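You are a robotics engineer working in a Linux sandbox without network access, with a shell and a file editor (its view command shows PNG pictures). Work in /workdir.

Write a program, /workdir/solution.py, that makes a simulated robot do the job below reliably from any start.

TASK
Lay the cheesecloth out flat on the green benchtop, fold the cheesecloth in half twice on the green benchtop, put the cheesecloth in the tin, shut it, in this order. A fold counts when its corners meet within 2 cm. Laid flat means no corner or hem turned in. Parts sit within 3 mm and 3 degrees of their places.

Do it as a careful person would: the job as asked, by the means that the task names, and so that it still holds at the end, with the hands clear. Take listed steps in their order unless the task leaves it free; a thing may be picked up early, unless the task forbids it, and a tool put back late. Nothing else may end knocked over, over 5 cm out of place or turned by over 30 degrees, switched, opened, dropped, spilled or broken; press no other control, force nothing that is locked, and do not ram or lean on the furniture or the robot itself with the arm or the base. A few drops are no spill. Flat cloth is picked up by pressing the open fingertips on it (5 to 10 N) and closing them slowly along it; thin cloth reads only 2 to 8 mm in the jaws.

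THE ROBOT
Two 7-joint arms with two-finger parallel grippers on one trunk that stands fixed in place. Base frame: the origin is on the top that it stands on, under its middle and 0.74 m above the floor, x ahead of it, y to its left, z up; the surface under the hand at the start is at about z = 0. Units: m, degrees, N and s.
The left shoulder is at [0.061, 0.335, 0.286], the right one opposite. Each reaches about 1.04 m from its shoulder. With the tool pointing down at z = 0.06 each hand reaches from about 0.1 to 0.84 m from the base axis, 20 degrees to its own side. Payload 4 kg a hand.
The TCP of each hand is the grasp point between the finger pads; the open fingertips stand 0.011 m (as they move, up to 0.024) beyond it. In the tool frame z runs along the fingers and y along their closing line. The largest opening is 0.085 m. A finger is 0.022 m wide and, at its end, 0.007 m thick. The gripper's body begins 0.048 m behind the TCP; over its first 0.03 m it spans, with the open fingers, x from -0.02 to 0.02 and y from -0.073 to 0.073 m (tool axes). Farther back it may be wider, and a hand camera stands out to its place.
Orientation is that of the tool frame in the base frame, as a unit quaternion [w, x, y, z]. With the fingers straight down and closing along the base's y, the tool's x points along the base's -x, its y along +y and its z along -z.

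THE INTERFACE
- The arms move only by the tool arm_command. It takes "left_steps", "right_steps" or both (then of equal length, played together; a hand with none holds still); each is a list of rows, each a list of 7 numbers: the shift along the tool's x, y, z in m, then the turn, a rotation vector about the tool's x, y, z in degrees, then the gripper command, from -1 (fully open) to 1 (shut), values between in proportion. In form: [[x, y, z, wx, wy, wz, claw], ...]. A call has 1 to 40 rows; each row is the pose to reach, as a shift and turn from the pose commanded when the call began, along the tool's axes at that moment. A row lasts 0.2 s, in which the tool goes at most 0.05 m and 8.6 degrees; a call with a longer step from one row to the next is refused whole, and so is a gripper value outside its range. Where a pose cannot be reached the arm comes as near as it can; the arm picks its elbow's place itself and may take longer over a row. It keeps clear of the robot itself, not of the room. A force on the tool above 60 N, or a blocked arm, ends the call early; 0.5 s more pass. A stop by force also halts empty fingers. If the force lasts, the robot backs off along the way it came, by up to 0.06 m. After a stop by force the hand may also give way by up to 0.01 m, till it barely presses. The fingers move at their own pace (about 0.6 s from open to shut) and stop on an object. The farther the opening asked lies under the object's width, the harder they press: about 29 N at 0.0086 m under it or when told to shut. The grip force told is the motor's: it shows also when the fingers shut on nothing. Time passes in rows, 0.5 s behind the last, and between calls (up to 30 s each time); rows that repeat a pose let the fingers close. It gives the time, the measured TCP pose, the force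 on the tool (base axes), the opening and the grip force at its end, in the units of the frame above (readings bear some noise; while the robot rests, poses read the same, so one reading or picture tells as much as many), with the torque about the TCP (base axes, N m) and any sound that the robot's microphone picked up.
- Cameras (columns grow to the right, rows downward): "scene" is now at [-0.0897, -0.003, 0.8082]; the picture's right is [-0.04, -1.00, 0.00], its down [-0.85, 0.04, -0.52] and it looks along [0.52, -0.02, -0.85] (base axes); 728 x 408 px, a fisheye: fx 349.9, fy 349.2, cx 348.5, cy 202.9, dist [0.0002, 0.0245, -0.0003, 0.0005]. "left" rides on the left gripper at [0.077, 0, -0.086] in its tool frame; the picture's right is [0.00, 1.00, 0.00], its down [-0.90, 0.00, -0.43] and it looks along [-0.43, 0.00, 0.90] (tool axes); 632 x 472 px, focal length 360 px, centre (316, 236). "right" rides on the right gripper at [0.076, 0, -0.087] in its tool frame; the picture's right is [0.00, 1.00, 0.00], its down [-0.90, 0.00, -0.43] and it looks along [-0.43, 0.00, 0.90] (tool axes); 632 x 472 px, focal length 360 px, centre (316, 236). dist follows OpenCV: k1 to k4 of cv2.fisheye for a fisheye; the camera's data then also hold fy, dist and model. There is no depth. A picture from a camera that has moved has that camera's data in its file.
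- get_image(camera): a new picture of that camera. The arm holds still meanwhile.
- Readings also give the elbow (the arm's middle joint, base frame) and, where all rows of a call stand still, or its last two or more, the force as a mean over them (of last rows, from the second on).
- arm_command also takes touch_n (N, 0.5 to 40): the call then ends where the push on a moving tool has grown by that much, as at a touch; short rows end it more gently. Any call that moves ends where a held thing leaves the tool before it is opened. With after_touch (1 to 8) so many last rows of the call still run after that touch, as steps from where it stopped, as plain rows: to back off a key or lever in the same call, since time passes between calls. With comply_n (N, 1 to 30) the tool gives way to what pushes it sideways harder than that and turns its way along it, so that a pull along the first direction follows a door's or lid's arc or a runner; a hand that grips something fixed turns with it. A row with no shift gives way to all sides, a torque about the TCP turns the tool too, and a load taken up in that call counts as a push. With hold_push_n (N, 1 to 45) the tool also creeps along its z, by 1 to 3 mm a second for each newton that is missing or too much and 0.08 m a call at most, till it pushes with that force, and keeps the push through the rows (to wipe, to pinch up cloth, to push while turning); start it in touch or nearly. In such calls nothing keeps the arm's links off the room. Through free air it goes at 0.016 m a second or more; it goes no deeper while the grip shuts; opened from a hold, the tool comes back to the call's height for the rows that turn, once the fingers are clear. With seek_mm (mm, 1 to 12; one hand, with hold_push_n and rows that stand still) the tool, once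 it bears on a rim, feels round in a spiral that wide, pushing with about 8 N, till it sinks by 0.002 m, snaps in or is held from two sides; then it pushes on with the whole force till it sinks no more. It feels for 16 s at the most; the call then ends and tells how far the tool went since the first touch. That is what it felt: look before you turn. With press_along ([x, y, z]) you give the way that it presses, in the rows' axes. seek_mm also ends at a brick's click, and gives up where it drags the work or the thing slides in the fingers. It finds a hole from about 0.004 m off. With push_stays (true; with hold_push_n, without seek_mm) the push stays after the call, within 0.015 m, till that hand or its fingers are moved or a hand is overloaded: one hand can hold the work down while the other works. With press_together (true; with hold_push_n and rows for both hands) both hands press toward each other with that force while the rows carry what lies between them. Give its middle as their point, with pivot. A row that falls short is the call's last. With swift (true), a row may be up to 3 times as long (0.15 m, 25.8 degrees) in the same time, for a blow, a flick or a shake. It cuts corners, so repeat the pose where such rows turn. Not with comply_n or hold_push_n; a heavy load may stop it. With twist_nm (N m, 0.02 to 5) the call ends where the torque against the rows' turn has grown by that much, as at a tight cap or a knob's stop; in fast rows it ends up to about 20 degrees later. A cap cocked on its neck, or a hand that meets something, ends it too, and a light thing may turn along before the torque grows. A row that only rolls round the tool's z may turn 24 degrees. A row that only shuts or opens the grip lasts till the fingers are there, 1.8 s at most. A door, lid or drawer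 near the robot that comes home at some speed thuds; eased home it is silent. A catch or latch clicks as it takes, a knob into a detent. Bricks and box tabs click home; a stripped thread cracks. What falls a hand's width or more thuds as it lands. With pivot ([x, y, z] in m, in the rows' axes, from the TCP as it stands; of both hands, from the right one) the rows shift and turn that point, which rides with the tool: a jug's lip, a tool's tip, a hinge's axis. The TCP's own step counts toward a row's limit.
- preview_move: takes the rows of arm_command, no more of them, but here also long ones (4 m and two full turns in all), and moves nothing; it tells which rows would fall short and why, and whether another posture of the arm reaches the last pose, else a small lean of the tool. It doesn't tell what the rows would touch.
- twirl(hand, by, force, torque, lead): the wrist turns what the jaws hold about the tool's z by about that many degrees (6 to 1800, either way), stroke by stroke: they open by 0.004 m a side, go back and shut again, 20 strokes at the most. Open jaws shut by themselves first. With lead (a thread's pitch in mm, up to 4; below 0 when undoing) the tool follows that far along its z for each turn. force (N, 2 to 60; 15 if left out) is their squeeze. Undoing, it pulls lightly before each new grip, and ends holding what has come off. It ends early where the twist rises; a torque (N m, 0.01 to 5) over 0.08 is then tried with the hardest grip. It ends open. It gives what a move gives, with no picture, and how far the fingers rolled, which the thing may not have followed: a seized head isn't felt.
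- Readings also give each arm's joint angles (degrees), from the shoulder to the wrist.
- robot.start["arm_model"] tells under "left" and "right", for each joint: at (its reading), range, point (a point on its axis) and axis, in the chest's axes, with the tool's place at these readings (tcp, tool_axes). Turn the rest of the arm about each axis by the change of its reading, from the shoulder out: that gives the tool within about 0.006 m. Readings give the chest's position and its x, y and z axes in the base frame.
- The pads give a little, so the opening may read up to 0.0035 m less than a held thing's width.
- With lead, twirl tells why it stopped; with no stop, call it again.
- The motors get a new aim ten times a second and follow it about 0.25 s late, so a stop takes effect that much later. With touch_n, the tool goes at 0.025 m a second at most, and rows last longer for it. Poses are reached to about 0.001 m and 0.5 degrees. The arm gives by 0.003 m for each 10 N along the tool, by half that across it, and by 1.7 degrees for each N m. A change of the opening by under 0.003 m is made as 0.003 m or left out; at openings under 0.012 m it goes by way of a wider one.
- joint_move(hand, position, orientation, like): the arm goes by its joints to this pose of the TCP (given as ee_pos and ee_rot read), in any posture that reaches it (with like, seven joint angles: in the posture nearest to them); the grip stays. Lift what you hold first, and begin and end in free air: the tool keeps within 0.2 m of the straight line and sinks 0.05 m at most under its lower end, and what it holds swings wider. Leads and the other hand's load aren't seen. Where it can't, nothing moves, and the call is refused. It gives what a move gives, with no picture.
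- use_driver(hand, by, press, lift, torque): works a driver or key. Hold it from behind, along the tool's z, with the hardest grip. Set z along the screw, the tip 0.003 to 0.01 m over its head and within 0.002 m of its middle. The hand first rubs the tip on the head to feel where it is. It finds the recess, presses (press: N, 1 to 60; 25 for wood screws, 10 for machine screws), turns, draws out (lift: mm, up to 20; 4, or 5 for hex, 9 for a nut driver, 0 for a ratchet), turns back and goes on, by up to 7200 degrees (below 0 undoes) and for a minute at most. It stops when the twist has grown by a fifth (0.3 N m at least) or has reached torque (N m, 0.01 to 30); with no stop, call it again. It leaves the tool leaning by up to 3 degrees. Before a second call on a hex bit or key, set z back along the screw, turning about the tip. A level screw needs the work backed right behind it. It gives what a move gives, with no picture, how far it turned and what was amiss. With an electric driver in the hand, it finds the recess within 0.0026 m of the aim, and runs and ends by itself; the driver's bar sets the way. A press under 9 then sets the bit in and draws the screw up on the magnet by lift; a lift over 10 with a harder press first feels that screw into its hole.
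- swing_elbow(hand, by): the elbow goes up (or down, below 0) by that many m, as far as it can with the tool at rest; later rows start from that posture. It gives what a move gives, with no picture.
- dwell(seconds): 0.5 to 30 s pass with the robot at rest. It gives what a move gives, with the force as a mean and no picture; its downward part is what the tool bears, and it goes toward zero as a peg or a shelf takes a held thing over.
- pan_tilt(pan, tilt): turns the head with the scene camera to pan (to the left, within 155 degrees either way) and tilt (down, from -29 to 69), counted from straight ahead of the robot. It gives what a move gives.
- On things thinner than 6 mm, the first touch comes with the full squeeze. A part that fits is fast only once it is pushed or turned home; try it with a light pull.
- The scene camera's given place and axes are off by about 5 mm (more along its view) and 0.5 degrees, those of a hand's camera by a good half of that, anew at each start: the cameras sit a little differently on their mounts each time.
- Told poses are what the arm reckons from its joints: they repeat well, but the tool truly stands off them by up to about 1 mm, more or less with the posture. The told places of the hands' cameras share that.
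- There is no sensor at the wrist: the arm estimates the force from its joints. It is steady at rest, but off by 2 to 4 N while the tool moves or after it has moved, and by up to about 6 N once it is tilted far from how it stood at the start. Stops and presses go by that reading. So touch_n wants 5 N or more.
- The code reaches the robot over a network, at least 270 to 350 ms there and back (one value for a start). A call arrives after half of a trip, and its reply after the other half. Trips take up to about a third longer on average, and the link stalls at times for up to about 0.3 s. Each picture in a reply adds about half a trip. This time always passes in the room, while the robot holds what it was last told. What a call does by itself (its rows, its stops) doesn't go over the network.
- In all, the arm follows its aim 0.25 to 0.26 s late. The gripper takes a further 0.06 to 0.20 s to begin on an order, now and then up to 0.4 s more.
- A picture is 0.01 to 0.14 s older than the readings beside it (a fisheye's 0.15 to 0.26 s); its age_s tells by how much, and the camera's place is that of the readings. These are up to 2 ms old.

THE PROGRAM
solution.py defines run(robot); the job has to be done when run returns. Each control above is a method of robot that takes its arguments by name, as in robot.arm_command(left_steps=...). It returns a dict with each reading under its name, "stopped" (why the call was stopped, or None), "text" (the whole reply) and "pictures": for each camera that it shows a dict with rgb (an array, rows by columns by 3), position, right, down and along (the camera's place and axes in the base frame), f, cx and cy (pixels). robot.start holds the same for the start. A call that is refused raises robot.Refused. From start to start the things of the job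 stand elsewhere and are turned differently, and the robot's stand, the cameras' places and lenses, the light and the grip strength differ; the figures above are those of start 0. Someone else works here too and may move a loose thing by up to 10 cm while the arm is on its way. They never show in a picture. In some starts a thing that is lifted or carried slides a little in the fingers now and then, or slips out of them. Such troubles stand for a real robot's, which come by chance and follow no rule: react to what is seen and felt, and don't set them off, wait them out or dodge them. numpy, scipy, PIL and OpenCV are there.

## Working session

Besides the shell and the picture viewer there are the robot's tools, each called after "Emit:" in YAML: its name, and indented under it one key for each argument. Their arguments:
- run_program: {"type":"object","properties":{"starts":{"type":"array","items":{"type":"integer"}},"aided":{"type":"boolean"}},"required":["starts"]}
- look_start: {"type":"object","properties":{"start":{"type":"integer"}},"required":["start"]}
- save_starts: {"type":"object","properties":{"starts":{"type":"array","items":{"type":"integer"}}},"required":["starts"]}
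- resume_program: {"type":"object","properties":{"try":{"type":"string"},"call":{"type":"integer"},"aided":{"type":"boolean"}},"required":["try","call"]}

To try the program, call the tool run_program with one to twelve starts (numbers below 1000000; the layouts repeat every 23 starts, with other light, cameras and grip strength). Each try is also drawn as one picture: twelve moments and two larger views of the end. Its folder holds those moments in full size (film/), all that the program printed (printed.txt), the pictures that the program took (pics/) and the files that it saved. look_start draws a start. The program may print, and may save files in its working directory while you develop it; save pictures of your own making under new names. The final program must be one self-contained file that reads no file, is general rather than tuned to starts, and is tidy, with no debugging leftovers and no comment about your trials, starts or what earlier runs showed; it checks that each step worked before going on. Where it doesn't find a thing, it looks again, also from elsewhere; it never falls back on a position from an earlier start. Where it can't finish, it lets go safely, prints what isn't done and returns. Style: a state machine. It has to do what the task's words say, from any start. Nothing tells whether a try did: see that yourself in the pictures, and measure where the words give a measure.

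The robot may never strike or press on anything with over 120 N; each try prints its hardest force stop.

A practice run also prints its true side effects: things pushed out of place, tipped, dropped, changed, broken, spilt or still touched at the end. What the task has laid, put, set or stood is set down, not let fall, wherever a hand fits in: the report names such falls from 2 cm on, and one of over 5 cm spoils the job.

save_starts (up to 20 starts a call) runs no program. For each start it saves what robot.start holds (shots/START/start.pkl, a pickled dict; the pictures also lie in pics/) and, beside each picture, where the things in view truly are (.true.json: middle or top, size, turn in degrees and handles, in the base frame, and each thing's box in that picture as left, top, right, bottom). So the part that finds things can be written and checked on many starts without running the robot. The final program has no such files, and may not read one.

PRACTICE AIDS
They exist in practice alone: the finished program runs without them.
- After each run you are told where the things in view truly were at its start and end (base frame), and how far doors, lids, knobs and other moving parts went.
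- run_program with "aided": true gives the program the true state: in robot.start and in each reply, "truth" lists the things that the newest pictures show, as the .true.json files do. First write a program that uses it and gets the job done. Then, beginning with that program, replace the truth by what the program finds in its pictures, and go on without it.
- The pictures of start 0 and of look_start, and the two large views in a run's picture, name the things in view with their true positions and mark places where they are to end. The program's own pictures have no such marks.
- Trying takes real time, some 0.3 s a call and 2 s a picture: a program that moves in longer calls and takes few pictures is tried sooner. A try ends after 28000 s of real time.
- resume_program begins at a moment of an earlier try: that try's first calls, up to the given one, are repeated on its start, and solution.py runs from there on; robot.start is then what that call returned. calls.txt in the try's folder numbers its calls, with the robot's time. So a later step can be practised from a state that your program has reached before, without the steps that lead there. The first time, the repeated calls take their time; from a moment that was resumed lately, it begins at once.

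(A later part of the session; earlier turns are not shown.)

View /tmp/p.png

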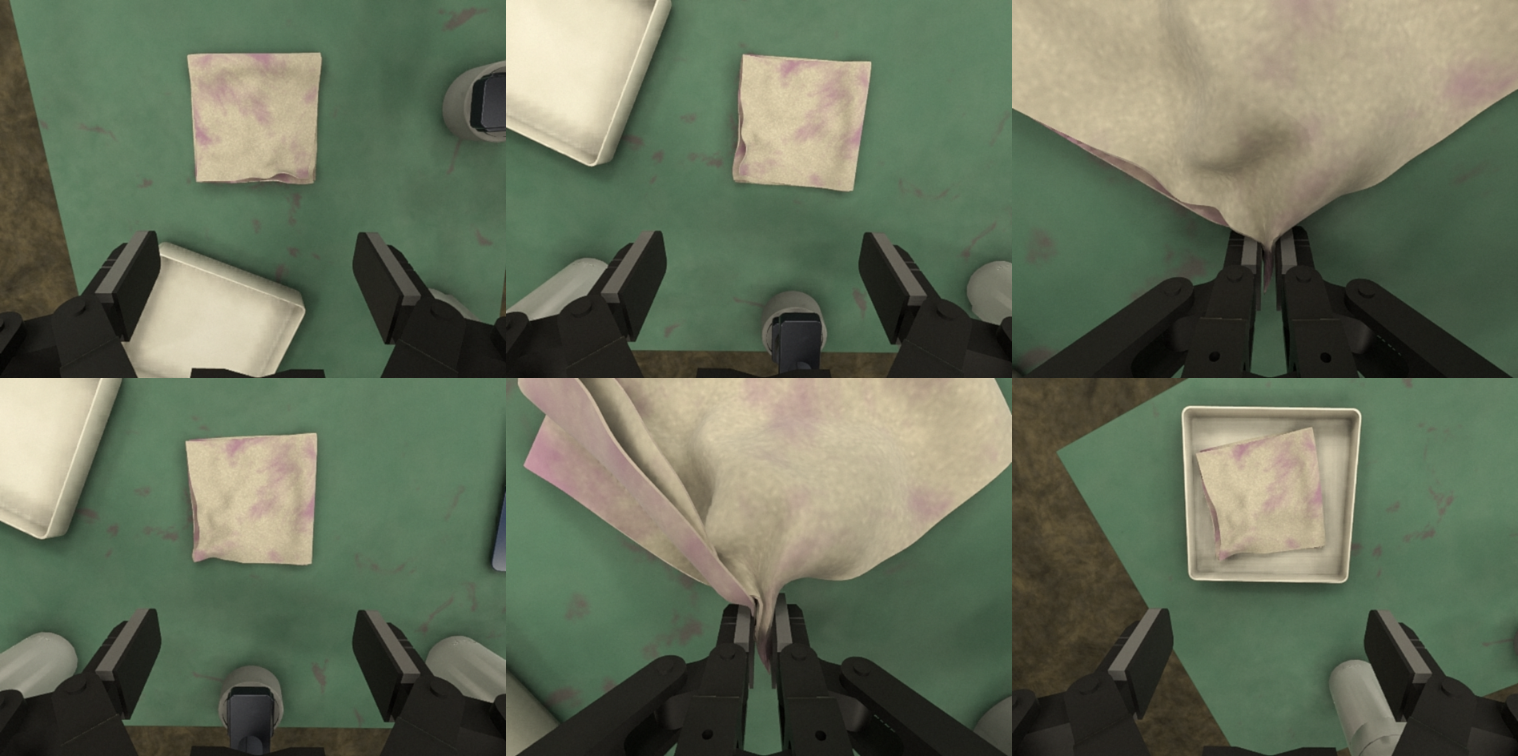

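```bash
cd /workdir; wc -l src/* dev/*; cat src/1_base.py
```

```text
   441 src/1_base.py
   480 src/2_see.py
   349 src/3_plan.py
   499 src/4_job.py
   125 dev/9_dev.py
     2 dev/a.sh
    12 dev/a6.py
    31 dev/act.py
     2 dev/build.sh
    13 dev/cam.py
     7 dev/crop.py
    14 dev/e1.py
    54 dev/e10.py
    18 dev/e11.py
    54 dev/e12.py
    58 dev/e13.py
    17 dev/e14.py
    26 dev/e15.py
    19 dev/e2.py
    28 dev/e3.py
    29 dev/e4.py
    13 dev/e5.py
    30 dev/e6.py
     5 dev/e7.py
     5 dev/e8.py
    18 dev/e9.py
    17 dev/f1.py
    22 dev/f2.py
    23 dev/fd.py
    13 dev/lab.py
    25 dev/lays.py
    10 dev/ld.py
    14 dev/mont.py
     6 dev/off.py
    13 dev/peeks.py
    19 dev/pick.py
     6 dev/pics.py
    17 dev/pk.py
    16 dev/pz.py
    21 dev/r.sh
     2 dev/s.sh
    11 dev/seq.py
    27 dev/spr.py
    14 dev/st.py
    18 dev/sum.py
    11 dev/t1.py
    18 dev/t2.py
    12 dev/t3.py
     8 dev/t4.py
    31 dev/t5.py
    11 dev/t6.py
    29 dev/tr.py
    57 dev/variant.py
    40 dev/x1.py
    62 dev/xlib.py
   208 dev/ylib.py
  3130 total
"""Lay the cheesecloth flat, fold it in half twice, put it in the tin and shut the tin.

The job is a state machine (class Job). Every state looks, acts, looks again and names the
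next state from what it saw. Lengths are in metres and angles in degrees, in the base frame.
"""
import itertools
import math
import re
from collections import Counter
from contextlib import suppress
from dataclasses import dataclass, replace

import cv2
import numpy as np
from scipy.optimize import least_squares
from scipy.spatial.transform import Rotation

# The things
CLOTH = 0.35
TIN, TIN_RIM, TIN_FLOOR = 0.244, 0.045, 0.004
LID, LID_PLATE, LID_PLUG = 0.248, 0.011, 0.008
KNOB = 0.036

# The robot
HANDS = ("left", "right")
SIDE = {"left": 1.0, "right": -1.0}
SHOULDER = {hand: np.array([0.06, 0.33 * SIDE[hand], 0.286]) for hand in HANDS}
UPPER_ARM, FOREARM, HAND_LENGTH = 0.421, 0.314, 0.333
FINGERTIP = 0.024
WIDE = 0.085
CAMERA_MOUNT = np.array([0.077, 0.0, -0.086])
CAMERA_LEAN = 12.5
FINGER_ROW = 0.595
# Balls that cover a hand (tool axes, from the fingertips) and the fixed posts: x, y, z, radius
HAND_BALLS = np.array([[0, 0.04, -0.08, 0.03], [0, -0.04, -0.08, 0.03], [0, 0, -0.14, 0.045],
                       [0.08, 0, -0.115, 0.03], [0, 0, -0.23, 0.05], [0, 0, -0.33, 0.055]])
POST_BALLS = np.array([[-0.11 * z, 0, z, 0.06] for z in np.arange(0, 0.7, 0.04)]
                      + [[*SHOULDER[hand][:2], z, 0.055] for hand in HANDS for z in np.arange(0, 0.33, 0.04)])


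class Setback(Exception):
    """A step did not go as planned; the job looks again and carries on."""


class Lost(Setback):
    """A thing is not where it was last seen."""


class Stuck(Exception):
    """The job cannot be finished."""


# ---------------------------------------------------------------- plane geometry

def length(v):
    return float(np.linalg.norm(v))


def unit(v):
    return np.asarray(v, float) / (length(v) + 1e-12)


def heading(v):
    return math.degrees(math.atan2(v[1], v[0]))


def direction(angle):
    return np.array([math.cos(math.radians(angle)), math.sin(math.radians(angle))])


def leftward(v):
    return np.array([-v[1], v[0]])


def wrap(angle, period=360.0):
    return (angle + period / 2) % period - period / 2


def ramp(value, good, bad):
    """0 at or beyond the good value, 1 at the bad one, and more past it."""
    return max(0.0, (value - good) / (bad - good))


def square(centre, yaw, size):
    return np.array([centre + direction(yaw + 45 + 90 * k) * size / math.sqrt(2) for k in range(4)])


def sides(polygon):
    return zip(polygon, np.roll(polygon, -1, axis=0))


def depth_inside(polygon, points):
    """How far the points lie inside a convex anticlockwise polygon; below 0 outside it."""
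    return np.min([(np.asarray(points) - a) @ leftward(unit(b - a)) for a, b in sides(polygon)], axis=0)


def clearance(first, second):
    """The gap between two convex anticlockwise polygons; below 0 where they overlap."""
    return max(-((other - a) @ leftward(unit(b - a))).max()
               for one, other in ((first, second), (second, first)) for a, b in sides(one))


def anticlockwise(polygon):
    polygon = np.asarray(polygon, float)
    return polygon if cv2.contourArea(polygon.astype(np.float32), True) > 0 else polygon[::-1]


def bounding_rectangle(points):
    return anticlockwise(cv2.boxPoints(cv2.minAreaRect((np.asarray(points) * 1000).astype(np.float32))) / 1000)


@dataclass
class Box:
    """The tin or the lid: a square, with the height and the slope of its top."""
    centre: np.ndarray
    yaw: float
    size: float
    z: float
    slope: tuple = (0.0, 0.0)

    def outline(self, margin=0.0):
        return square(self.centre, self.yaw, self.size + 2 * margin)

    def tilt(self):
        return math.degrees(math.atan(length(self.slope)))


# ---------------------------------------------------------------- poses and reach

@dataclass
class Pose:
    """Where the shut fingertips are, how the hand is turned, and how wide it is open.

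    The fingers close across yaw and the camera looks toward it. The wrist leans toward
    the lean vector, by its length in degrees.
    """
    xy: np.ndarray
    z: float
    yaw: float
    gap: float
    lean: tuple = (0.0, 0.0)

    def but(self, **changes):
        return replace(self, **changes)

    def shifted(self, by, **changes):
        return replace(self, xy=self.xy + by, **changes)

    def axes(self):
        cos, sin = direction(self.yaw)
        tip_over = cv2.Rodrigues(np.radians([-self.lean[1], self.lean[0], 0.0]))[0]
        return tip_over @ np.array([[-cos, -sin, 0], [-sin, cos, 0], [0, 0, -1]])

    def tip(self):
        return np.array([*self.xy, self.z])

    def tcp(self):
        return self.tip() - FINGERTIP * self.axes()[:, 2]

    def wrist(self):
        return self.tip() - HAND_LENGTH * self.axes()[:, 2]

    def balls(self):
        return np.column_stack([self.tip() + HAND_BALLS[:, :3] @ self.axes().T, HAND_BALLS[:, 3]])


def retreat(gap):
    """How far the fingertips draw back as they open."""
    return 0.013 * (gap / WIDE) ** 2.3


def between(start, end, share, pivot=None):
    """The pose at that share of the way: on a line, or on an arc round the pivot."""
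    def mix(a, b):
        return np.asarray(a, float) * (1 - share) + np.asarray(b, float) * share
    xy = mix(start.xy, end.xy)
    if pivot is not None:
        a, b = start.xy - pivot, end.xy - pivot
        xy = pivot + mix(length(a), length(b)) * direction(mix(heading(a), heading(b)))
    return Pose(xy, float(mix(start.z, end.z)), float(mix(start.yaw, end.yaw)), end.gap, mix(start.lean, end.lean))


def easiest_yaw(hand, xy):
    """The yaw that puts the last joint in the middle of its range."""
    return heading(xy - SHOULDER[hand][:2]) - 180


def yaw_choices(hand, xy, yaw, period):
    """All yaws within the last joint's range that equal this one up to the period."""
    middle = easiest_yaw(hand, xy)
    first = middle - 170 + (yaw - middle + 170) % period
    return list(np.arange(first, middle + 170, period))


def elbow_of(hand, wrist):
    """Where the elbow is when it stands as high as it can."""
    reach = wrist - SHOULDER[hand]
    span, radius = length(reach), length(reach[:2])
    cos = (UPPER_ARM ** 2 + span ** 2 - FOREARM ** 2) / (2 * UPPER_ARM * span)
    pitch = math.atan2(reach[2], radius) + math.acos(max(-1.0, min(1.0, cos)))
    return SHOULDER[hand] + UPPER_ARM * np.array([*(unit(reach[:2]) * math.cos(pitch)), math.sin(pitch)])


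def angle_between(first, second):
    return math.degrees(math.acos(np.clip(unit(first) @ unit(second), -1, 1)))


def plain_posture(hand, pose):
    """The joint angles for a pose with the elbow up and the arm in one upright plane."""
    wrist = pose.wrist()
    elbow, out = elbow_of(hand, wrist), unit(wrist[:2] - SHOULDER[hand][:2])
    upper = elbow - SHOULDER[hand]
    return [-SIDE[hand] * heading(out), heading((upper[2], upper[:2] @ out)), 0.0, angle_between(upper, wrist - elbow),
            0.0, angle_between(wrist - elbow, pose.tip() - wrist), SIDE[hand] * float(easiest_yaw(hand, wrist[:2]) - pose.yaw)]


def limb_balls(*joints):
    return np.array([[*point, 0.05] for a, b in zip(joints, joints[1:]) for point in np.linspace(a, b, 10)])


def ball_gap(first, second):
    apart = np.linalg.norm(first[:, None, :3] - second[None, :, :3], axis=2)
    return float((apart - first[:, None, 3] - second[None, :, 3]).min())


def strain(hand, pose):
    """How hard a pose is for the arm: 0 is easy, and over 1 is out of reach."""
    wrist = pose.wrist()
    reach = wrist - SHOULDER[hand]
    bend = angle_between(wrist - elbow_of(hand, wrist), pose.tip() - wrist)
    roll = abs(pose.yaw - easiest_yaw(hand, wrist[:2]))
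    return max(ramp(length(reach), 0.275, 0.25), ramp(length(reach), 0.68, 0.725), ramp(length(reach[:2]), 0.22, 0.12),
               ramp(bend, 104, 115), ramp(roll, 135, 166), ramp(ball_gap(pose.balls(), POST_BALLS), 0.055, 0.02))


def arm_balls(hand, pose):
    return np.vstack([pose.balls(), limb_balls(SHOULDER[hand], elbow_of(hand, pose.wrist()), pose.wrist())])


def crowding(first, second):
    """How near the balls of two arms come to each other: 0 is well apart, and over 1 too near."""
    return ramp(ball_gap(first, second), 0.08, 0.035)


def total(costs):
    """The cost of several demands together; without end where one of them cannot be met."""
    return sum(cost ** 2 for cost in costs) if max(costs) < 1 else math.inf


def eased(hand, pose, level_fingers=True):
    """The pose, leaned as far as helps the arm, and its cost. Level fingers keep equal height."""
    best = strain(hand, pose), pose
    way = direction(pose.yaw) if level_fingers else unit(pose.xy - SHOULDER[hand][:2])
    for angle in (5, -5, 10, -10, 15, -15, 20, -20):
        if best[0] <= abs(angle) * 0.015:
            break
        leaned = pose.but(lean=np.add(pose.lean, way * angle))
        cost = strain(hand, leaned) + abs(angle) * 0.015
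        if cost < best[0]:
            best = cost, leaned
    return best


def eased_together(poses, stiffness):
    """The poses of one hand or both, leaned with level fingers as far as helps the arms, and the cost of it all.

    The stiffness is the cost of a degree of lean.
    """
    choices = []
    for hand, pose in poses.items():
        leaned = [(angle, pose.but(lean=np.add(pose.lean, direction(pose.yaw) * angle))) for angle in range(-24, 25, 6)]
        rated = [(strain(hand, each) + abs(angle) * stiffness, each) for angle, each in leaned]
        choices.append([(cost, arm_balls(hand, each), each) for cost, each in rated if cost < 1])
    options = []
    for choice in itertools.product(*choices):
        costs, balls, leaned = zip(*choice)
        options.append((total([*costs, *(crowding(*pair) for pair in itertools.combinations(balls, 2))]), dict(zip(poses, leaned))))
    return min(options, key=lambda option: option[0], default=(math.inf, poses))


def easiest(hand, pose, period, level_fingers=True):
    """The eased pose with the best of the yaws that equal this one up to the period, and its cost."""
    return min((eased(hand, pose.but(yaw=yaw), level_fingers) for yaw in yaw_choices(hand, pose.xy, pose.yaw, period)),
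               key=lambda option: option[0])


def viewpoint(hand, target, height, yaw=0.0, period=30.0):
    """The easiest pose from which the hand's camera looks straight down on the target, and its cost."""
    options = []
    for choice, lower in itertools.product(yaw_choices(hand, target, yaw, period), (0.0, 0.05, 0.1)):
        pose = Pose(np.zeros(2), 0.0, choice, WIDE, direction(choice) * CAMERA_LEAN)
        camera = pose.tcp() + pose.axes() @ CAMERA_MOUNT
        pose = pose.but(xy=target - camera[:2], z=height - lower - camera[2])
        options.append((strain(hand, pose) + 6 * lower + abs(choice - easiest_yaw(hand, target)) / 1000, pose))
    return min(options, key=lambda option: option[0])


def rest_pose(hand, swing=25):
    """Out of the way: swung to its own side by that angle."""
    xy = SHOULDER[hand][:2] + 0.38 * direction(swing * SIDE[hand])
    return Pose(xy, 0.22, easiest_yaw(hand, xy) - 0.6 * swing * SIDE[hand], WIDE)


# ---------------------------------------------------------------- motion

@dataclass
class Leg:
    """One stretch of a move: where the hands go, how far a row takes them, and its fewest rows."""
    poses: dict
    step: float = 0.04
    rows: int = 1
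    arc: bool = False


class Arms:
    """Moves the hands and keeps their newest readings."""

    def __init__(self, robot):
        self.robot = robot
        self.gap = {hand: WIDE for hand in HANDS}
        self.take(robot.start)

    def take(self, reading):
        self.reading = reading
        self.pose = {hand: self.measured(hand) for hand in HANDS}

    def frame(self, hand):
        w, x, y, z = self.reading[hand + "_ee_rot"]
        return np.array(self.reading[hand + "_ee_pos"]), Rotation.from_quat([x, y, z, w]).as_matrix()

    def measured(self, hand):
        tcp, axes = self.frame(hand)
        tip = tcp + FINGERTIP * axes[:, 2]
        lean = unit(-axes[:2, 2]) * math.degrees(math.acos(min(1.0, -axes[2, 2])))
        upright = cv2.Rodrigues(np.radians([lean[1], -lean[0], 0.0]))[0] @ axes
        expected = easiest_yaw(hand, tip[:2]) - SIDE[hand] * self.reading[hand + "_joint angles"][6]
        yaw = expected + wrap(heading(-upright[:2, 0]) - expected)
        return Pose(tip[:2], tip[2], yaw, self.gap[hand], lean)

    def opening(self, hand):
        return self.reading[hand + "_opening"]

    def balls(self, hand):
        pose = self.pose[hand]
        return np.vstack([pose.balls(), limb_balls(SHOULDER[hand], self.reading[hand + "_elbow"], pose.wrist())])

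    def all(self, hands=HANDS, **changes):
        return {hand: self.pose[hand].but(**changes) for hand in hands}

    def send(self, path, **options):
        """Play up to 40 rows of poses in one call; returns why it stopped, if it did."""
        steps = {}
        for hand in path[0]:
            tcp, axes = self.frame(hand)
            steps[hand + "_steps"] = [
                [*map(float, axes.T @ (row[hand].tcp() - tcp)),
                 *map(float, Rotation.from_matrix(axes.T @ row[hand].axes()).as_rotvec(degrees=True)),
                 1 - 2 * min(row[hand].gap, WIDE) / WIDE] for row in path]
        reading = self.robot.arm_command(**steps, **options)
        last = re.search(r"row (\d+)", reading["stopped"] or "")
        done = min(int(last.group(1)), len(path)) if last else len(path)
        self.gap.update({hand: pose.gap for hand, pose in path[done - 1].items()})
        self.take(reading)
        return done, reading["stopped"]

    def rows(self, legs):
        """The legs cut into rows, each with the number of its leg."""
        now = {hand: self.pose[hand] for leg in legs for hand in leg.poses}
        path = []
        for number, leg in enumerate(legs):
            goal = {**now, **leg.poses}
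            pivot = {hand: SHOULDER[hand][:2] if leg.arc else None for hand in now}
            count = leg.rows
            for hand in leg.poses:
                way = [between(now[hand], goal[hand], k / 6, pivot[hand]).tcp() for k in range(7)]
                turn = abs(goal[hand].yaw - now[hand].yaw) + length(np.subtract(goal[hand].lean, now[hand].lean))
                far = 6 * np.linalg.norm(np.diff(way, axis=0), axis=1).max()
                count = max(count, math.ceil(far / leg.step - 0.05), math.ceil(turn / 8))
            path += [(number, {hand: between(now[hand], goal[hand], k / count, pivot[hand]) for hand in now})
                     for k in range(1, count + 1)]
            now = goal
        return path

    def move(self, *legs, touch=None, watch=False, within=0.02):
        """Follow the legs. Returns False where a touch, or with watch a lost load, ended it early."""
        legs = [leg if isinstance(leg, Leg) else Leg(leg) for leg in legs]
        goal = {hand: pose for leg in legs for hand, pose in leg.poses.items()}
        path, hitches = self.rows(legs), 0
        while path:
            done, stopped = self.send([row for _, row in path[:40]], **({"touch_n": touch} if touch else {}))
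            lost = bool(stopped) and "left the tool" in stopped
            if stopped and (watch if lost else touch):
                return False
            hitches += bool(stopped)
            if hitches > 3 or (stopped and not lost):
                raise Setback("a move was stopped: " + stopped)
            number, row = path[done - 1]
            path = path[done:]
            if stopped or (path and any(length(row[hand].tip() - self.pose[hand].tip()) > 0.004 for hand in row)):
                hitches += not stopped
                legs = legs[path[0][0] if path else number:]
                path = self.rows(legs)
        for hand, pose in goal.items():
            if not self.reached(hand, pose, within):
                raise Setback(f"the {hand} hand fell short of its pose")
        return True

    def reached(self, hand, pose, within=0.02):
        return length(pose.tip() - self.pose[hand].tip()) < within and abs(pose.yaw - self.pose[hand].yaw) < 10

    def twisted(self, hand):
        """Whether the arm has strayed from its plain posture, where joints run into their stops."""
        plain = plain_posture(hand, self.pose[hand])
        return abs(self.reading[hand + "_joint angles"][0] - plain[0]) > 30

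    def go_by_joints(self, hand, pose):
        x, y, z, w = map(float, Rotation.from_matrix(pose.axes()).as_quat())
        self.take(self.robot.joint_move(hand=hand, position=list(map(float, pose.tcp())), orientation=[w, x, y, z],
                                        like=plain_posture(hand, pose)))

    def travel(self, poses, height=0.13):
        """Go up, across and down to these poses. An arm that is twisted or held up goes by its joints."""
        up = {hand: self.pose[hand].but(z=max(self.pose[hand].z, height)) for hand in poses}
        over = {hand: pose.but(z=max(pose.z, height)) for hand, pose in poses.items()}
        direct = {hand: pose for hand, pose in over.items() if not self.twisted(hand)}
        if not all(self.reached(hand, pose, 0.005) for hand, pose in over.items()):
            with suppress(Setback):
                self.move(up, Leg({**up, **direct}, step=0.045, arc=True))
        for hand in list(poses) * 2:
            if self.twisted(hand) or not self.reached(hand, over[hand]):
                with suppress(self.robot.Refused):
                    self.go_by_joints(hand, over[hand])
        for hand, pose in over.items():
            if not self.reached(hand, pose, 0.05):
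                raise Setback(f"the {hand} arm found no way to its pose")
        if any(pose.z < height or pose.gap != self.gap[hand] for hand, pose in poses.items()):
            self.move(Leg(poses, rows=2), within=0.05)

    def lift(self, hands, by):
        """Straight up; this also takes the give of a press out of the arms."""
        self.move({hand: self.pose[hand].but(z=self.pose[hand].z + by) for hand in hands}, within=1.0)
```

```bash
cd /workdir; cat src/2_see.py
```

```text
# ---------------------------------------------------------------- pictures

def disc(radius):
    size = 2 * int(round(radius)) + 1
    return cv2.getStructuringElement(cv2.MORPH_ELLIPSE, (size, size))


def morph(mask, operation, radius):
    return cv2.morphologyEx(mask.astype(np.uint8), operation, disc(radius)).astype(bool)


def largest_contour(mask):
    contours = cv2.findContours(mask.astype(np.uint8), cv2.RETR_EXTERNAL, cv2.CHAIN_APPROX_NONE)[0]
    return max(contours, key=cv2.contourArea)[:, 0] if contours else None


class Colours:
    """What each pixel shows, from its log(G/R), log(G/B) and log(R) relative to the benchtop's."""

    def __init__(self, values, valid):
        self.values, self.valid = values, valid
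        self.not_red, self.not_blue, self.light = np.moveaxis(values, -1, 0)
        bright = self.light > 0.62
        self.green = valid & ~bright & (self.not_red > -0.15) & (self.not_blue > -0.14)
        self.blue = valid & ~self.green & (self.not_blue - 0.6 * self.not_red < -0.11) & (self.not_red > -0.34)
        self.warm = valid & ~self.blue & (bright | (self.not_red < -0.17))
        self.pale = self.warm & (self.light > 0.25)


class Grid:
    """A square raster on a level plane."""

    def __init__(self, centre, reach, step):
        self.step, self.origin = step, np.asarray(centre) - reach
        ticks = np.arange(0, 2 * reach, step)
        self.points = np.stack(np.meshgrid(ticks, ticks), axis=-1) + self.origin

    def world(self, cells):
        return self.origin + np.asarray(cells, float) * self.step

    def cells(self, points):
        return np.round((np.asarray(points) - self.origin) / self.step).astype(np.int32)

    def fill(self, polygon):
        mask = np.zeros(self.points.shape[:2], np.uint8)
        return cv2.fillPoly(mask, [self.cells(polygon)], 1).astype(bool)


class View:
    """One picture, with its camera's pose and the parts of the robot that may hide things."""

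    def __init__(self, picture, bench_colour, robot_balls, on_hand):
        self.lens, self.robot_balls = picture, robot_balls
        self.told_position = np.array(picture["position"], float)
        self.told_axes = np.array([picture[name] for name in ("right", "down", "along")], float).T
        self.correct(np.zeros(6))
        red, green, blue = np.moveaxis(np.log(cv2.GaussianBlur(np.float32(picture["rgb"]), (0, 0), 0.7) + 3), -1, 0)
        values = np.stack([green - red, green - blue, red], axis=-1)
        valid = np.ones(red.shape, bool)
        if on_hand:
            valid[int(FINGER_ROW * len(valid)):] = False
        self.bench_colour = self.find_bench_colour(values[valid][::5], bench_colour)
        self.colours = Colours(np.float32(values - self.bench_colour), valid)

    @staticmethod
    def find_bench_colour(samples, known):
        if known is None:
            lit = samples[samples[:, 2] > math.log(35)]
            greenness = lit[:, 0] + lit[:, 1]
            known = np.median(lit[greenness >= np.percentile(greenness, 90)], axis=0)
        alike = np.abs(samples[:, :2] - known[:2]).max(axis=1) < 0.07
        return np.median(samples[alike], axis=0) if alike.mean() > 0.05 else known

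    def correct(self, error):
        """Allow for the way that the camera sits on its mount: a shift and a turn in its own axes."""
        self.position = self.told_position + self.told_axes @ error[:3]
        self.axes = self.told_axes @ Rotation.from_rotvec(error[3:]).as_matrix()

    def pixels(self, points, z):
        lens = self.lens
        x, y, depth = np.moveaxis((np.insert(points, 2, z, axis=-1) - self.position) @ self.axes, -1, 0)
        if lens.get("model") == "fisheye":
            radius = np.hypot(x, y) + 1e-9
            angle = np.arctan2(radius, depth)
            scale = angle * (1 + sum(k * angle ** (2 * n + 2) for n, k in enumerate(lens["dist"]))) / radius
        else:
            scale = 1 / np.maximum(depth, 1e-3)
        return np.stack([lens["cx"] + lens["f"] * x * scale, lens["cy"] + lens.get("fy", lens["f"]) * y * scale], -1)

    def on_plane(self, pixels, z, slope=(0.0, 0.0), through=(0.0, 0.0)):
        """Where the rays of a hand camera's pixels meet a plane."""
        lens = self.lens
        rays = np.insert((pixels - [lens["cx"], lens["cy"]]) / lens["f"], 2, 1.0, axis=-1) @ self.axes.T
        normal = np.array([-slope[0], -slope[1], 1.0])
        reach = (np.array([*through, z]) - self.position) @ normal / (rays @ normal)
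        return self.position[:2] + rays[..., :2] * reach[..., None]

    def shadow(self, point, z):
        """Where the line of sight through a point meets the level z, and how much it magnifies."""
        scale = (self.position[2] - z) / (self.position[2] - point[2])
        return self.position[:2] + (point[:2] - self.position[:2]) * scale, scale

    def cover(self, box, margin):
        """The part of the benchtop that a box hides."""
        base = box.outline(margin)
        top = [self.shadow(np.array([*corner, box.z]), 0.0)[0] for corner in base]
        return cv2.convexHull(np.vstack([base, top]).astype(np.float32))[:, 0]

    def sample(self, points, z):
        where = self.pixels(points, z).astype(np.float32)
        valid = cv2.remap(self.colours.valid.astype(np.float32), where, None, cv2.INTER_LINEAR) > 0.99
        return Colours(cv2.remap(self.colours.values, where, None, cv2.INTER_LINEAR), valid)

    def from_above(self, grid, z):
        """The picture as seen from straight above, without what the robot hides."""
        seen = self.sample(grid.points, z)
        hidden = np.zeros(seen.valid.shape, np.uint8)
        for ball in self.robot_balls[self.robot_balls[:, 2] < self.position[2] - 0.12]:
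            centre, scale = self.shadow(ball, z)
            radius = (1.15 * ball[3] + 0.005) * scale / grid.step
            cv2.circle(hidden, tuple(map(int, grid.cells(centre))), int(radius), 1, -1)
        return Colours(seen.values, seen.valid & (hidden == 0))


def mount_error(views, boxes):
    """How a hand camera sits on its mount, found by matching the benchtop between its pictures."""
    grid = Grid(np.mean([view.position[:2] for view in views], axis=0), 0.42, 0.0015)
    patch, play = 24, 9
    marks, usable = [], []
    for view in views:
        seen = view.from_above(grid, 0.0)
        bench = morph(morph(seen.green, cv2.MORPH_CLOSE, 7), cv2.MORPH_ERODE, 4) & seen.valid
        for box in boxes:
            bench &= ~grid.fill(view.cover(box, 0.02))
        usable.append(cv2.erode(bench.astype(np.uint8), np.ones((2 * patch + 1,) * 2, np.uint8), borderValue=0))
        stains = cv2.GaussianBlur(np.ascontiguousarray(seen.not_red), (0, 0), 1.0)
        marks.append(stains - cv2.GaussianBlur(stains, (0, 0), 8))
    matches = []
    for i, j in itertools.combinations(range(len(views)), 2):
        pairs, edge = [], patch + play
        for row, column in itertools.product(range(edge, len(grid.points) - edge, 16), repeat=2):
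            if usable[i][row, column] and usable[j][row, column]:
                fit = cv2.matchTemplate(marks[j][row - edge:row + edge + 1, column - edge:column + edge + 1],
                                        marks[i][row - patch:row + patch + 1, column - patch:column + patch + 1],
                                        cv2.TM_CCOEFF_NORMED)
                _, best, _, (x, y) = cv2.minMaxLoc(fit)
                if best > 0.7 and 0 < x < 2 * play and 0 < y < 2 * play:
                    fine = [(a - b) / (2 * (a + b - 2 * best) - 1e-9)
                            for a, b in ((fit[y, x - 1], fit[y, x + 1]), (fit[y - 1, x], fit[y + 1, x]))]
                    pairs.append([[column, row], [column + x - play + fine[0], row + y - play + fine[1]]])
        if pairs:
            places = grid.world(pairs)
            matches.append((i, j, views[i].pixels(places[:, 0], 0.0), views[j].pixels(places[:, 1], 0.0)))
    usual = np.array([0.003] * 3 + [0.005] * 3)

    def misfit(scaled):
        for view in views:
            view.correct(scaled * usual)
        apart = [(views[i].on_plane(a, 0.0) - views[j].on_plane(b, 0.0)).ravel() / 0.001 for i, j, a, b in matches]
        return np.concatenate(apart + [scaled])

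    return least_squares(misfit, np.zeros(6), loss="soft_l1").x * usual


# ---------------------------------------------------------------- finding the bench, the tin and the lid

def find_bench(view):
    grid = Grid((0.3, 0.0), 1.1, 0.004)
    green = morph(view.from_above(grid, 0.0).green, cv2.MORPH_OPEN, 4)
    _, labels, stats, _ = cv2.connectedComponentsWithStats(green.astype(np.uint8))
    large = np.flatnonzero(stats[:, cv2.CC_STAT_AREA] * grid.step ** 2 > 0.01)
    cells = np.argwhere(np.isin(labels, large) & green)[:, ::-1]
    return bounding_rectangle(grid.world(cells)) if len(cells) * grid.step ** 2 > 0.2 else None


def refine_bench(bench, views):
    """Move each side of the benchtop's outline onto the edge that the hand camera sees."""
    lines, across = [], np.arange(-0.04, 0.04, 0.001)
    for a, b in sides(bench):
        out, shares, offsets = -leftward(unit(b - a)), [], []
        along = np.linspace(0.03, 0.97, 120)
        for view in views:
            seen = view.sample((a + np.outer(along, b - a))[:, None] + across[:, None] * out, 0.0)
            floor = ~seen.green & ~seen.blue & ~seen.pale
            clean = seen.valid.all(axis=1) & seen.green[:, :8].all(axis=1) & (floor[:, -8:].mean(axis=1) > 0.7)
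            shares += list(along[clean])
            offsets += list(across[0] + 0.001 * seen.green[clean].sum(axis=1))
        start = slope = 0.0
        if len(offsets) >= 15:
            start, slope = least_squares(lambda p: np.append(p[0] + p[1] * np.array(shares) - offsets, p[1] * 0.1),
                                         [np.median(offsets), 0.0], loss="cauchy", f_scale=0.002).x
        lines.append((a + start * out, b + (start + slope) * out))
    return np.array([crossing(lines[k - 1], lines[k]) for k in range(4)])


def crossing(first, second):
    (a, b), (c, d) = first, second
    return a + (b - a) * np.linalg.solve(np.column_stack([b - a, c - d]), c - a)[0]


def search_box(view, is_lid, near, reach, z):
    """The best place for the lid or the tin within reach of a point, or None where nothing fits."""
    size = LID if is_lid else TIN
    grid = Grid(near, reach + 0.22, 0.004)
    seen = view.from_above(grid, z)
    own = seen.blue if is_lid else seen.pale
    inside = np.float32(own) - seen.green - (seen.pale if is_lid else seen.blue)
    outside = np.float32(seen.green) - own
    seen_at_all = np.float32(seen.valid)
    stamp, best = Grid((0.0, 0.0), 0.202, 0.004), (0.0, None)
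    allowed = np.linalg.norm(grid.points - near, axis=-1) < reach
    for yaw in np.arange(0, 90, 5.0):
        body = np.float32(stamp.fill(square(np.zeros(2), yaw, size)))
        ring = stamp.fill(square(np.zeros(2), yaw, size + 0.04)) - body
        body, ring = body / body.sum(), ring / ring.sum()
        score = cv2.filter2D(inside, -1, body) + 0.6 * cv2.filter2D(outside, -1, ring)
        score /= 0.3 + 0.7 * cv2.filter2D(seen_at_all, -1, body)
        _, top, _, cell = cv2.minMaxLoc(score * allowed)
        if top > best[0]:
            best = top, Box(grid.world(cell), yaw, size, z)
    return best[1] if best[0] > 0.75 else None


def fit_box(view, guess, is_lid):
    """Fit the rim of the tin, or the lid's plate with its height and slope, to a close picture."""
    colours = view.colours
    own = morph(colours.blue if is_lid else colours.valid & ~colours.green & ~colours.blue, cv2.MORPH_OPEN, 2)
    other = morph(colours.valid & ~own if is_lid else colours.green, cv2.MORPH_OPEN, 2)
    border = (own & morph(other, cv2.MORPH_DILATE, 1)) | (other & morph(own, cv2.MORPH_DILATE, 1))
    pixels = np.argwhere(border)[:, ::-1].astype(float)

    def box_of(p):
        return replace(guess, centre=p[:2], yaw=math.degrees(p[2]), z=p[3], slope=p[4:6])

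    def local(p, chosen):
        box = box_of(p)
        places = view.on_plane(chosen, box.z, box.slope, box.centre) - box.centre
        ahead = direction(box.yaw)
        return np.column_stack([places @ way * math.hypot(1, way @ box.slope) for way in (ahead, leftward(ahead))])

    def misfit(p, chosen):
        freedom = np.array([0.02, 0.02, 0.02]) if is_lid else np.array([20.0, 20.0, 20.0])
        return np.append(np.abs(local(p, chosen)).max(axis=1) - guess.size / 2, (p[3:] - [guess.z, 0, 0]) * freedom)

    p = np.array([*guess.centre, math.radians(guess.yaw), guess.z, 0.0, 0.0])
    for band in (0.03, 0.012, 0.004, 0.003):
        place = np.abs(local(p, pixels))
        chosen = pixels[(np.abs(place.max(axis=1) - guess.size / 2) < band) & (place.min(axis=1) < 0.105)]
        if len(chosen) < 150:
            return None
        p = least_squares(misfit, p, args=(chosen,), loss="soft_l1", f_scale=band / 5, x_scale="jac").x
    place = local(p, chosen)
    on_each_axis = [np.sum(np.abs(place[:, k]) > np.abs(place[:, 1 - k])) for k in (0, 1)]
    return box_of(p) if min(on_each_axis) > 60 else None


# ---------------------------------------------------------------- finding the cloth

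@dataclass
class Tip:
    """A point of the cloth's outline that may be a corner."""
    xy: np.ndarray
    inward: float
    opening: float
    arc: float
    merit: float


class Cloth:
    """The cloth's silhouette in one picture."""

    def __init__(self, grid, seen, contour):
        self.grid, self.seen = grid, seen
        points = anticlockwise(grid.world(contour))
        self.mask = grid.fill(points)
        self.area = cv2.contourArea(points.astype(np.float32))
        self.centre = grid.points[self.mask].mean(axis=0)
        self.whole = not (morph(self.mask, cv2.MORPH_DILATE, 3) & ~seen.valid).any()
        run = np.append(0, np.cumsum([length(b - a) for a, b in sides(points)]))
        even = np.arange(0, run[-1], 0.002)
        points = np.column_stack([np.interp(even, run[:-1], points[:, k], period=run[-1]) for k in (0, 1)])
        self.outline = (np.roll(points, 1, axis=0) + points + np.roll(points, -1, axis=0)) / 3
        self.girth = 0.002 * len(self.outline)

    def angles(self, span):
        """At each point of the outline, the heading of the stretch ahead and the inner angle."""
        ahead, behind = (np.roll(self.outline, shift, axis=0) - self.outline for shift in (-span, span))
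        forward = np.degrees(np.arctan2(ahead[:, 1], ahead[:, 0]))
        return forward, (np.degrees(np.arctan2(behind[:, 1], behind[:, 0])) - forward) % 360

    def tips(self):
        """The points where the outline juts out; sharp right angles have the most merit."""
        (_, fine), (forward, middle), (_, coarse) = (self.angles(span) for span in (4, 12, 24))
        blend, found = (fine + middle) / 2, []
        for k in np.flatnonzero(middle < 150):
            if blend[k] <= blend.take(range(k - 8, k + 9), mode="wrap").min():
                merit = 1 - ramp(fine[k], 110, 175) - abs(middle[k] - 92) / 120 - abs(coarse[k] - 90) / 150
                found.append(Tip(self.outline[k], forward[k] + middle[k] / 2, middle[k], 0.002 * k, merit))
        return sorted(found, key=lambda tip: -tip.merit)

    def corners(self):
        """The corners of the four-sided figure that fits the outline, from the hems next to them."""
        corners = bounding_rectangle(self.outline)
        for band, stretch in ((0.04, 1.0), (0.015, 1.0), (0.007, 0.13)):
            hems = []
            for a, b in sides(corners):
                ahead = unit(b - a)
                along, across = (self.outline - a) @ ahead, (self.outline - a) @ leftward(ahead)
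                near = (np.abs(across) < band) & (along > 0.025) & (along < length(b - a) - 0.025)
                hems.append([self.line(near & (np.abs(along - end) < stretch), (a, b)) for end in (0, length(b - a))])
            corners = np.array([crossing(hems[k - 1][1], hems[k][0]) for k in range(4)])
        return corners

    def line(self, chosen, otherwise):
        if chosen.sum() < 15:
            return otherwise
        fit = cv2.fitLine(np.float32(self.outline[chosen] * 1000), cv2.DIST_L1, 0, 0.01, 0.01)[:, 0]
        return fit[2:] / 1000, fit[2:] / 1000 + fit[:2]

    def blunting(self, corners):
        """How far each of these corners lies from the outline."""
        return np.array([np.linalg.norm(self.outline - corner, axis=1).min() for corner in corners])

    def waviness(self, corners):
        """How far the outline strays from the four-sided figure."""
        return float(np.abs(depth_inside(corners, self.outline)).max())

    def shaped(self, long_side, short_side):
        """The corners if the silhouette is a rectangle, but for turned corners, with sides in these ranges."""
        if not self.whole or self.area < 0.9 * long_side[0] * short_side[0]:
            return None
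        try:
            corners = self.corners()
        except np.linalg.LinAlgError:
            return None
        lengths = np.array([length(b - a) for a, b in sides(corners)])
        lengths = lengths if lengths[::2].sum() > lengths[1::2].sum() else np.roll(lengths, 1)
        sized = all(low < side < high for side, (low, high) in zip(lengths, (long_side, short_side) * 2))
        skew = abs(length(corners[0] - corners[2]) - length(corners[1] - corners[3]))
        return corners if sized and skew < 0.03 and self.blunting(corners).max() < 0.045 else None

    def flaws(self, corners):
        """Where the outline falls short of the rectangle: points on the rectangle, with the outward heading."""
        found = [(corner, heading(unit(corner - corners[k - 1]) + unit(corner - corners[(k + 1) % 4])))
                 for k, corner in enumerate(corners) if self.blunting(corners)[k] > 0.012]
        for a, b in sides(corners):
            hem = np.linspace(a + 0.04 * unit(b - a), b - 0.04 * unit(b - a), 30)
            missing = self.blunting(hem)
            if missing.max() > 0.011:
                found.append((hem[missing.argmax()], heading(b - a) - 90))
        return found

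    def creases(self, margin):
        """Where the cloth shades itself, more than the margin inside its outline."""
        light = cv2.GaussianBlur(np.ascontiguousarray(self.seen.light), (0, 0), 1.2)
        shade = cv2.morphologyEx(light, cv2.MORPH_BLACKHAT, disc(10))
        return self.grid.points[(shade > 0.13) & morph(self.mask, cv2.MORPH_ERODE, margin / self.grid.step)]


def find_cloth(view, grid, bench, boxes, z=0.002):
    """The largest pale thing on the benchtop that is none of the boxes."""
    seen = view.from_above(grid, z)
    cell = 0.001 / grid.step
    free = morph(grid.fill(bench), cv2.MORPH_DILATE, 4 * cell) | (seen.light > 0.4)
    free &= depth_inside(bench, grid.points) > -0.12
    for box in boxes:
        free &= ~grid.fill(view.cover(box, 0.005))
    core = morph(seen.pale & free, cv2.MORPH_OPEN, 2)
    near_core = morph(core, cv2.MORPH_CLOSE, 10 * cell) | morph(core, cv2.MORPH_DILATE, 2 * cell)
    contour = largest_contour(near_core & seen.warm & free & (grid.fill(bench) | seen.pale))
    if contour is None or cv2.contourArea(contour) * grid.step ** 2 < 0.003:
        return None
    return Cloth(grid, seen, contour)


def find_cloth_in_tin(view, tin):
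    """The cloth on the tin's floor, which it is redder or yellower than."""
    grid = Grid(tin.centre, 0.19, 0.001)
    seen = view.from_above(grid, TIN_FLOOR + 0.005)
    floor = grid.fill(tin.outline(-0.008)) & seen.valid
    warmth = cv2.GaussianBlur(seen.not_blue - 1.2 * seen.not_red, (0, 0), 2)
    levels = np.uint8(np.clip(warmth[floor] * 400, 0, 255))
    low, high = np.percentile(levels, (10, 75))
    contour = largest_contour(morph(floor & (warmth * 400 > (low + high) / 2), cv2.MORPH_OPEN, 6))
    if high - low < 14 or contour is None or cv2.contourArea(contour) * grid.step ** 2 < 0.003:
        return None
    return Cloth(grid, seen, contour)


class Eyes:
    """Takes the pictures and keeps track of the benchtop, the tin and the lid."""

    def __init__(self, robot, arms):
        self.robot, self.arms = robot, arms
        self.bench_colour, self.mount = {}, {}
        self.bench = self.tin = self.lid = self.hand = None

    def view(self, camera):
        picture = self.robot.get_image(camera=camera)["pictures"][camera]
        balls = np.vstack([POST_BALLS[POST_BALLS[:, 2] < 0.33], *map(self.arms.balls, HANDS)])
        view = View(picture, self.bench_colour.get(camera), balls, camera in HANDS)
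        view.correct(self.mount.get(camera, np.zeros(6)))
        self.bench_colour.setdefault(camera, view.bench_colour)
        return view

    def overviews(self):
        """Scene pictures with the arms out of the way, from one direction of the head after another."""
        self.arms.travel({hand: rest_pose(hand, 65) for hand in HANDS})
        for pan, tilt in ((0, 62), (30, 55), (-30, 55), (0, 45)):
            self.arms.take(self.robot.pan_tilt(pan=pan, tilt=tilt))
            yield self.view("scene")

    def look_down(self, target, height, yaw=0.0, period=30.0, hand=None):
        """A picture from straight above the target, by the calibrated hand if that reaches."""
        options = {each: viewpoint(each, target, height, yaw, period) for each in ([hand] if hand else HANDS)}
        hand = min(options, key=lambda each: options[each][0] - 0.7 * (each == self.hand))
        self.arms.travel({each: options[each][1] if each == hand else rest_pose(each) for each in HANDS})
        return self.view(hand)

    def survey(self):
        """Find the benchtop, the tin and the lid in the scene camera's pictures."""
        tin = lid = None
        for view in self.overviews():
            self.bench = find_bench(view) if self.bench is None else self.bench
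            if self.bench is not None:
                tin = tin or search_box(view, False, self.bench.mean(axis=0), 0.65, TIN_RIM / 2)
                lid = lid or search_box(view, True, self.bench.mean(axis=0), 0.65, LID_PLATE)
            if lid and self.tin and clearance(lid.outline(), self.tin.outline()) < 0:
                tin = self.tin
            if tin and lid:
                self.tin, self.lid = replace(tin, z=TIN_RIM), lid
                return
        raise Setback("the benchtop, the tin or the lid is not to be seen")

    def calibrate(self):
        """Learn how the camera of the hand nearest to the tin sits, and where the benchtop ends."""
        hand = self.hand = min(HANDS, key=lambda each: abs(length(self.tin.centre - SHOULDER[each][:2]) - 0.4))
        middle = np.array([0.38, 0.08 * SIDE[hand]])
        easy = easiest_yaw(hand, middle)
        views = [self.look_down(middle + shift, height, easy + turn, 360.0, hand) for shift, height, turn in (
            ((0.04, 0.0), 0.55, 85 * SIDE[hand]), ((-0.04, 0.0), 0.38, 0.0), ((0.0, 0.08 * SIDE[hand]), 0.5, -85 * SIDE[hand]))]
        self.mount[hand] = mount_error(views, [self.tin, self.lid])
        for view in views:
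            view.correct(self.mount[hand])
        self.bench = refine_bench(self.bench, views)

    def measure(self, box, is_lid, hand):
        """The tin or the lid as a close picture shows it, and that picture."""
        for _ in range(3):
            view = self.look_down(box.centre, box.z + 0.42, box.yaw, 90.0, hand)
            found = search_box(view, is_lid, box.centre, 0.14, box.z)
            if found is None:
                break
            aimed, box = length(found.centre - box.centre) < 0.04, found
            fitted = fit_box(view, found, is_lid)
            if fitted and aimed:
                lies_flat = is_lid and abs(fitted.z - LID_PLATE) < 0.005 and fitted.tilt() < 1.5
                return replace(fitted, z=LID_PLATE, slope=(0.0, 0.0)) if lies_flat else fitted, view
        raise Lost("the lid is not where it was" if is_lid else "the tin is not where it was")

    def boxes_moved(self, view):
        """Whether bare benchtop shows where the tin or the lid should be."""
        for box in (self.tin, self.lid):
            grid = Grid(box.centre, 0.18, 0.004)
            if view.from_above(grid, box.z).green[grid.fill(box.outline(-0.02))].mean() > 0.04:
                return True
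        return False

    def cloth_in(self, view, centre, reach, step):
        return find_cloth(view, Grid(centre, reach, step), self.bench, [self.tin, self.lid])

    def search_cloth(self):
        """Where the scene camera sees the cloth on the benchtop, or None."""
        for view in self.overviews():
            cloth = self.cloth_in(view, self.bench.mean(axis=0), 0.75, 0.002)
            if cloth and cloth.area > 0.008:
                return cloth
        return None
```

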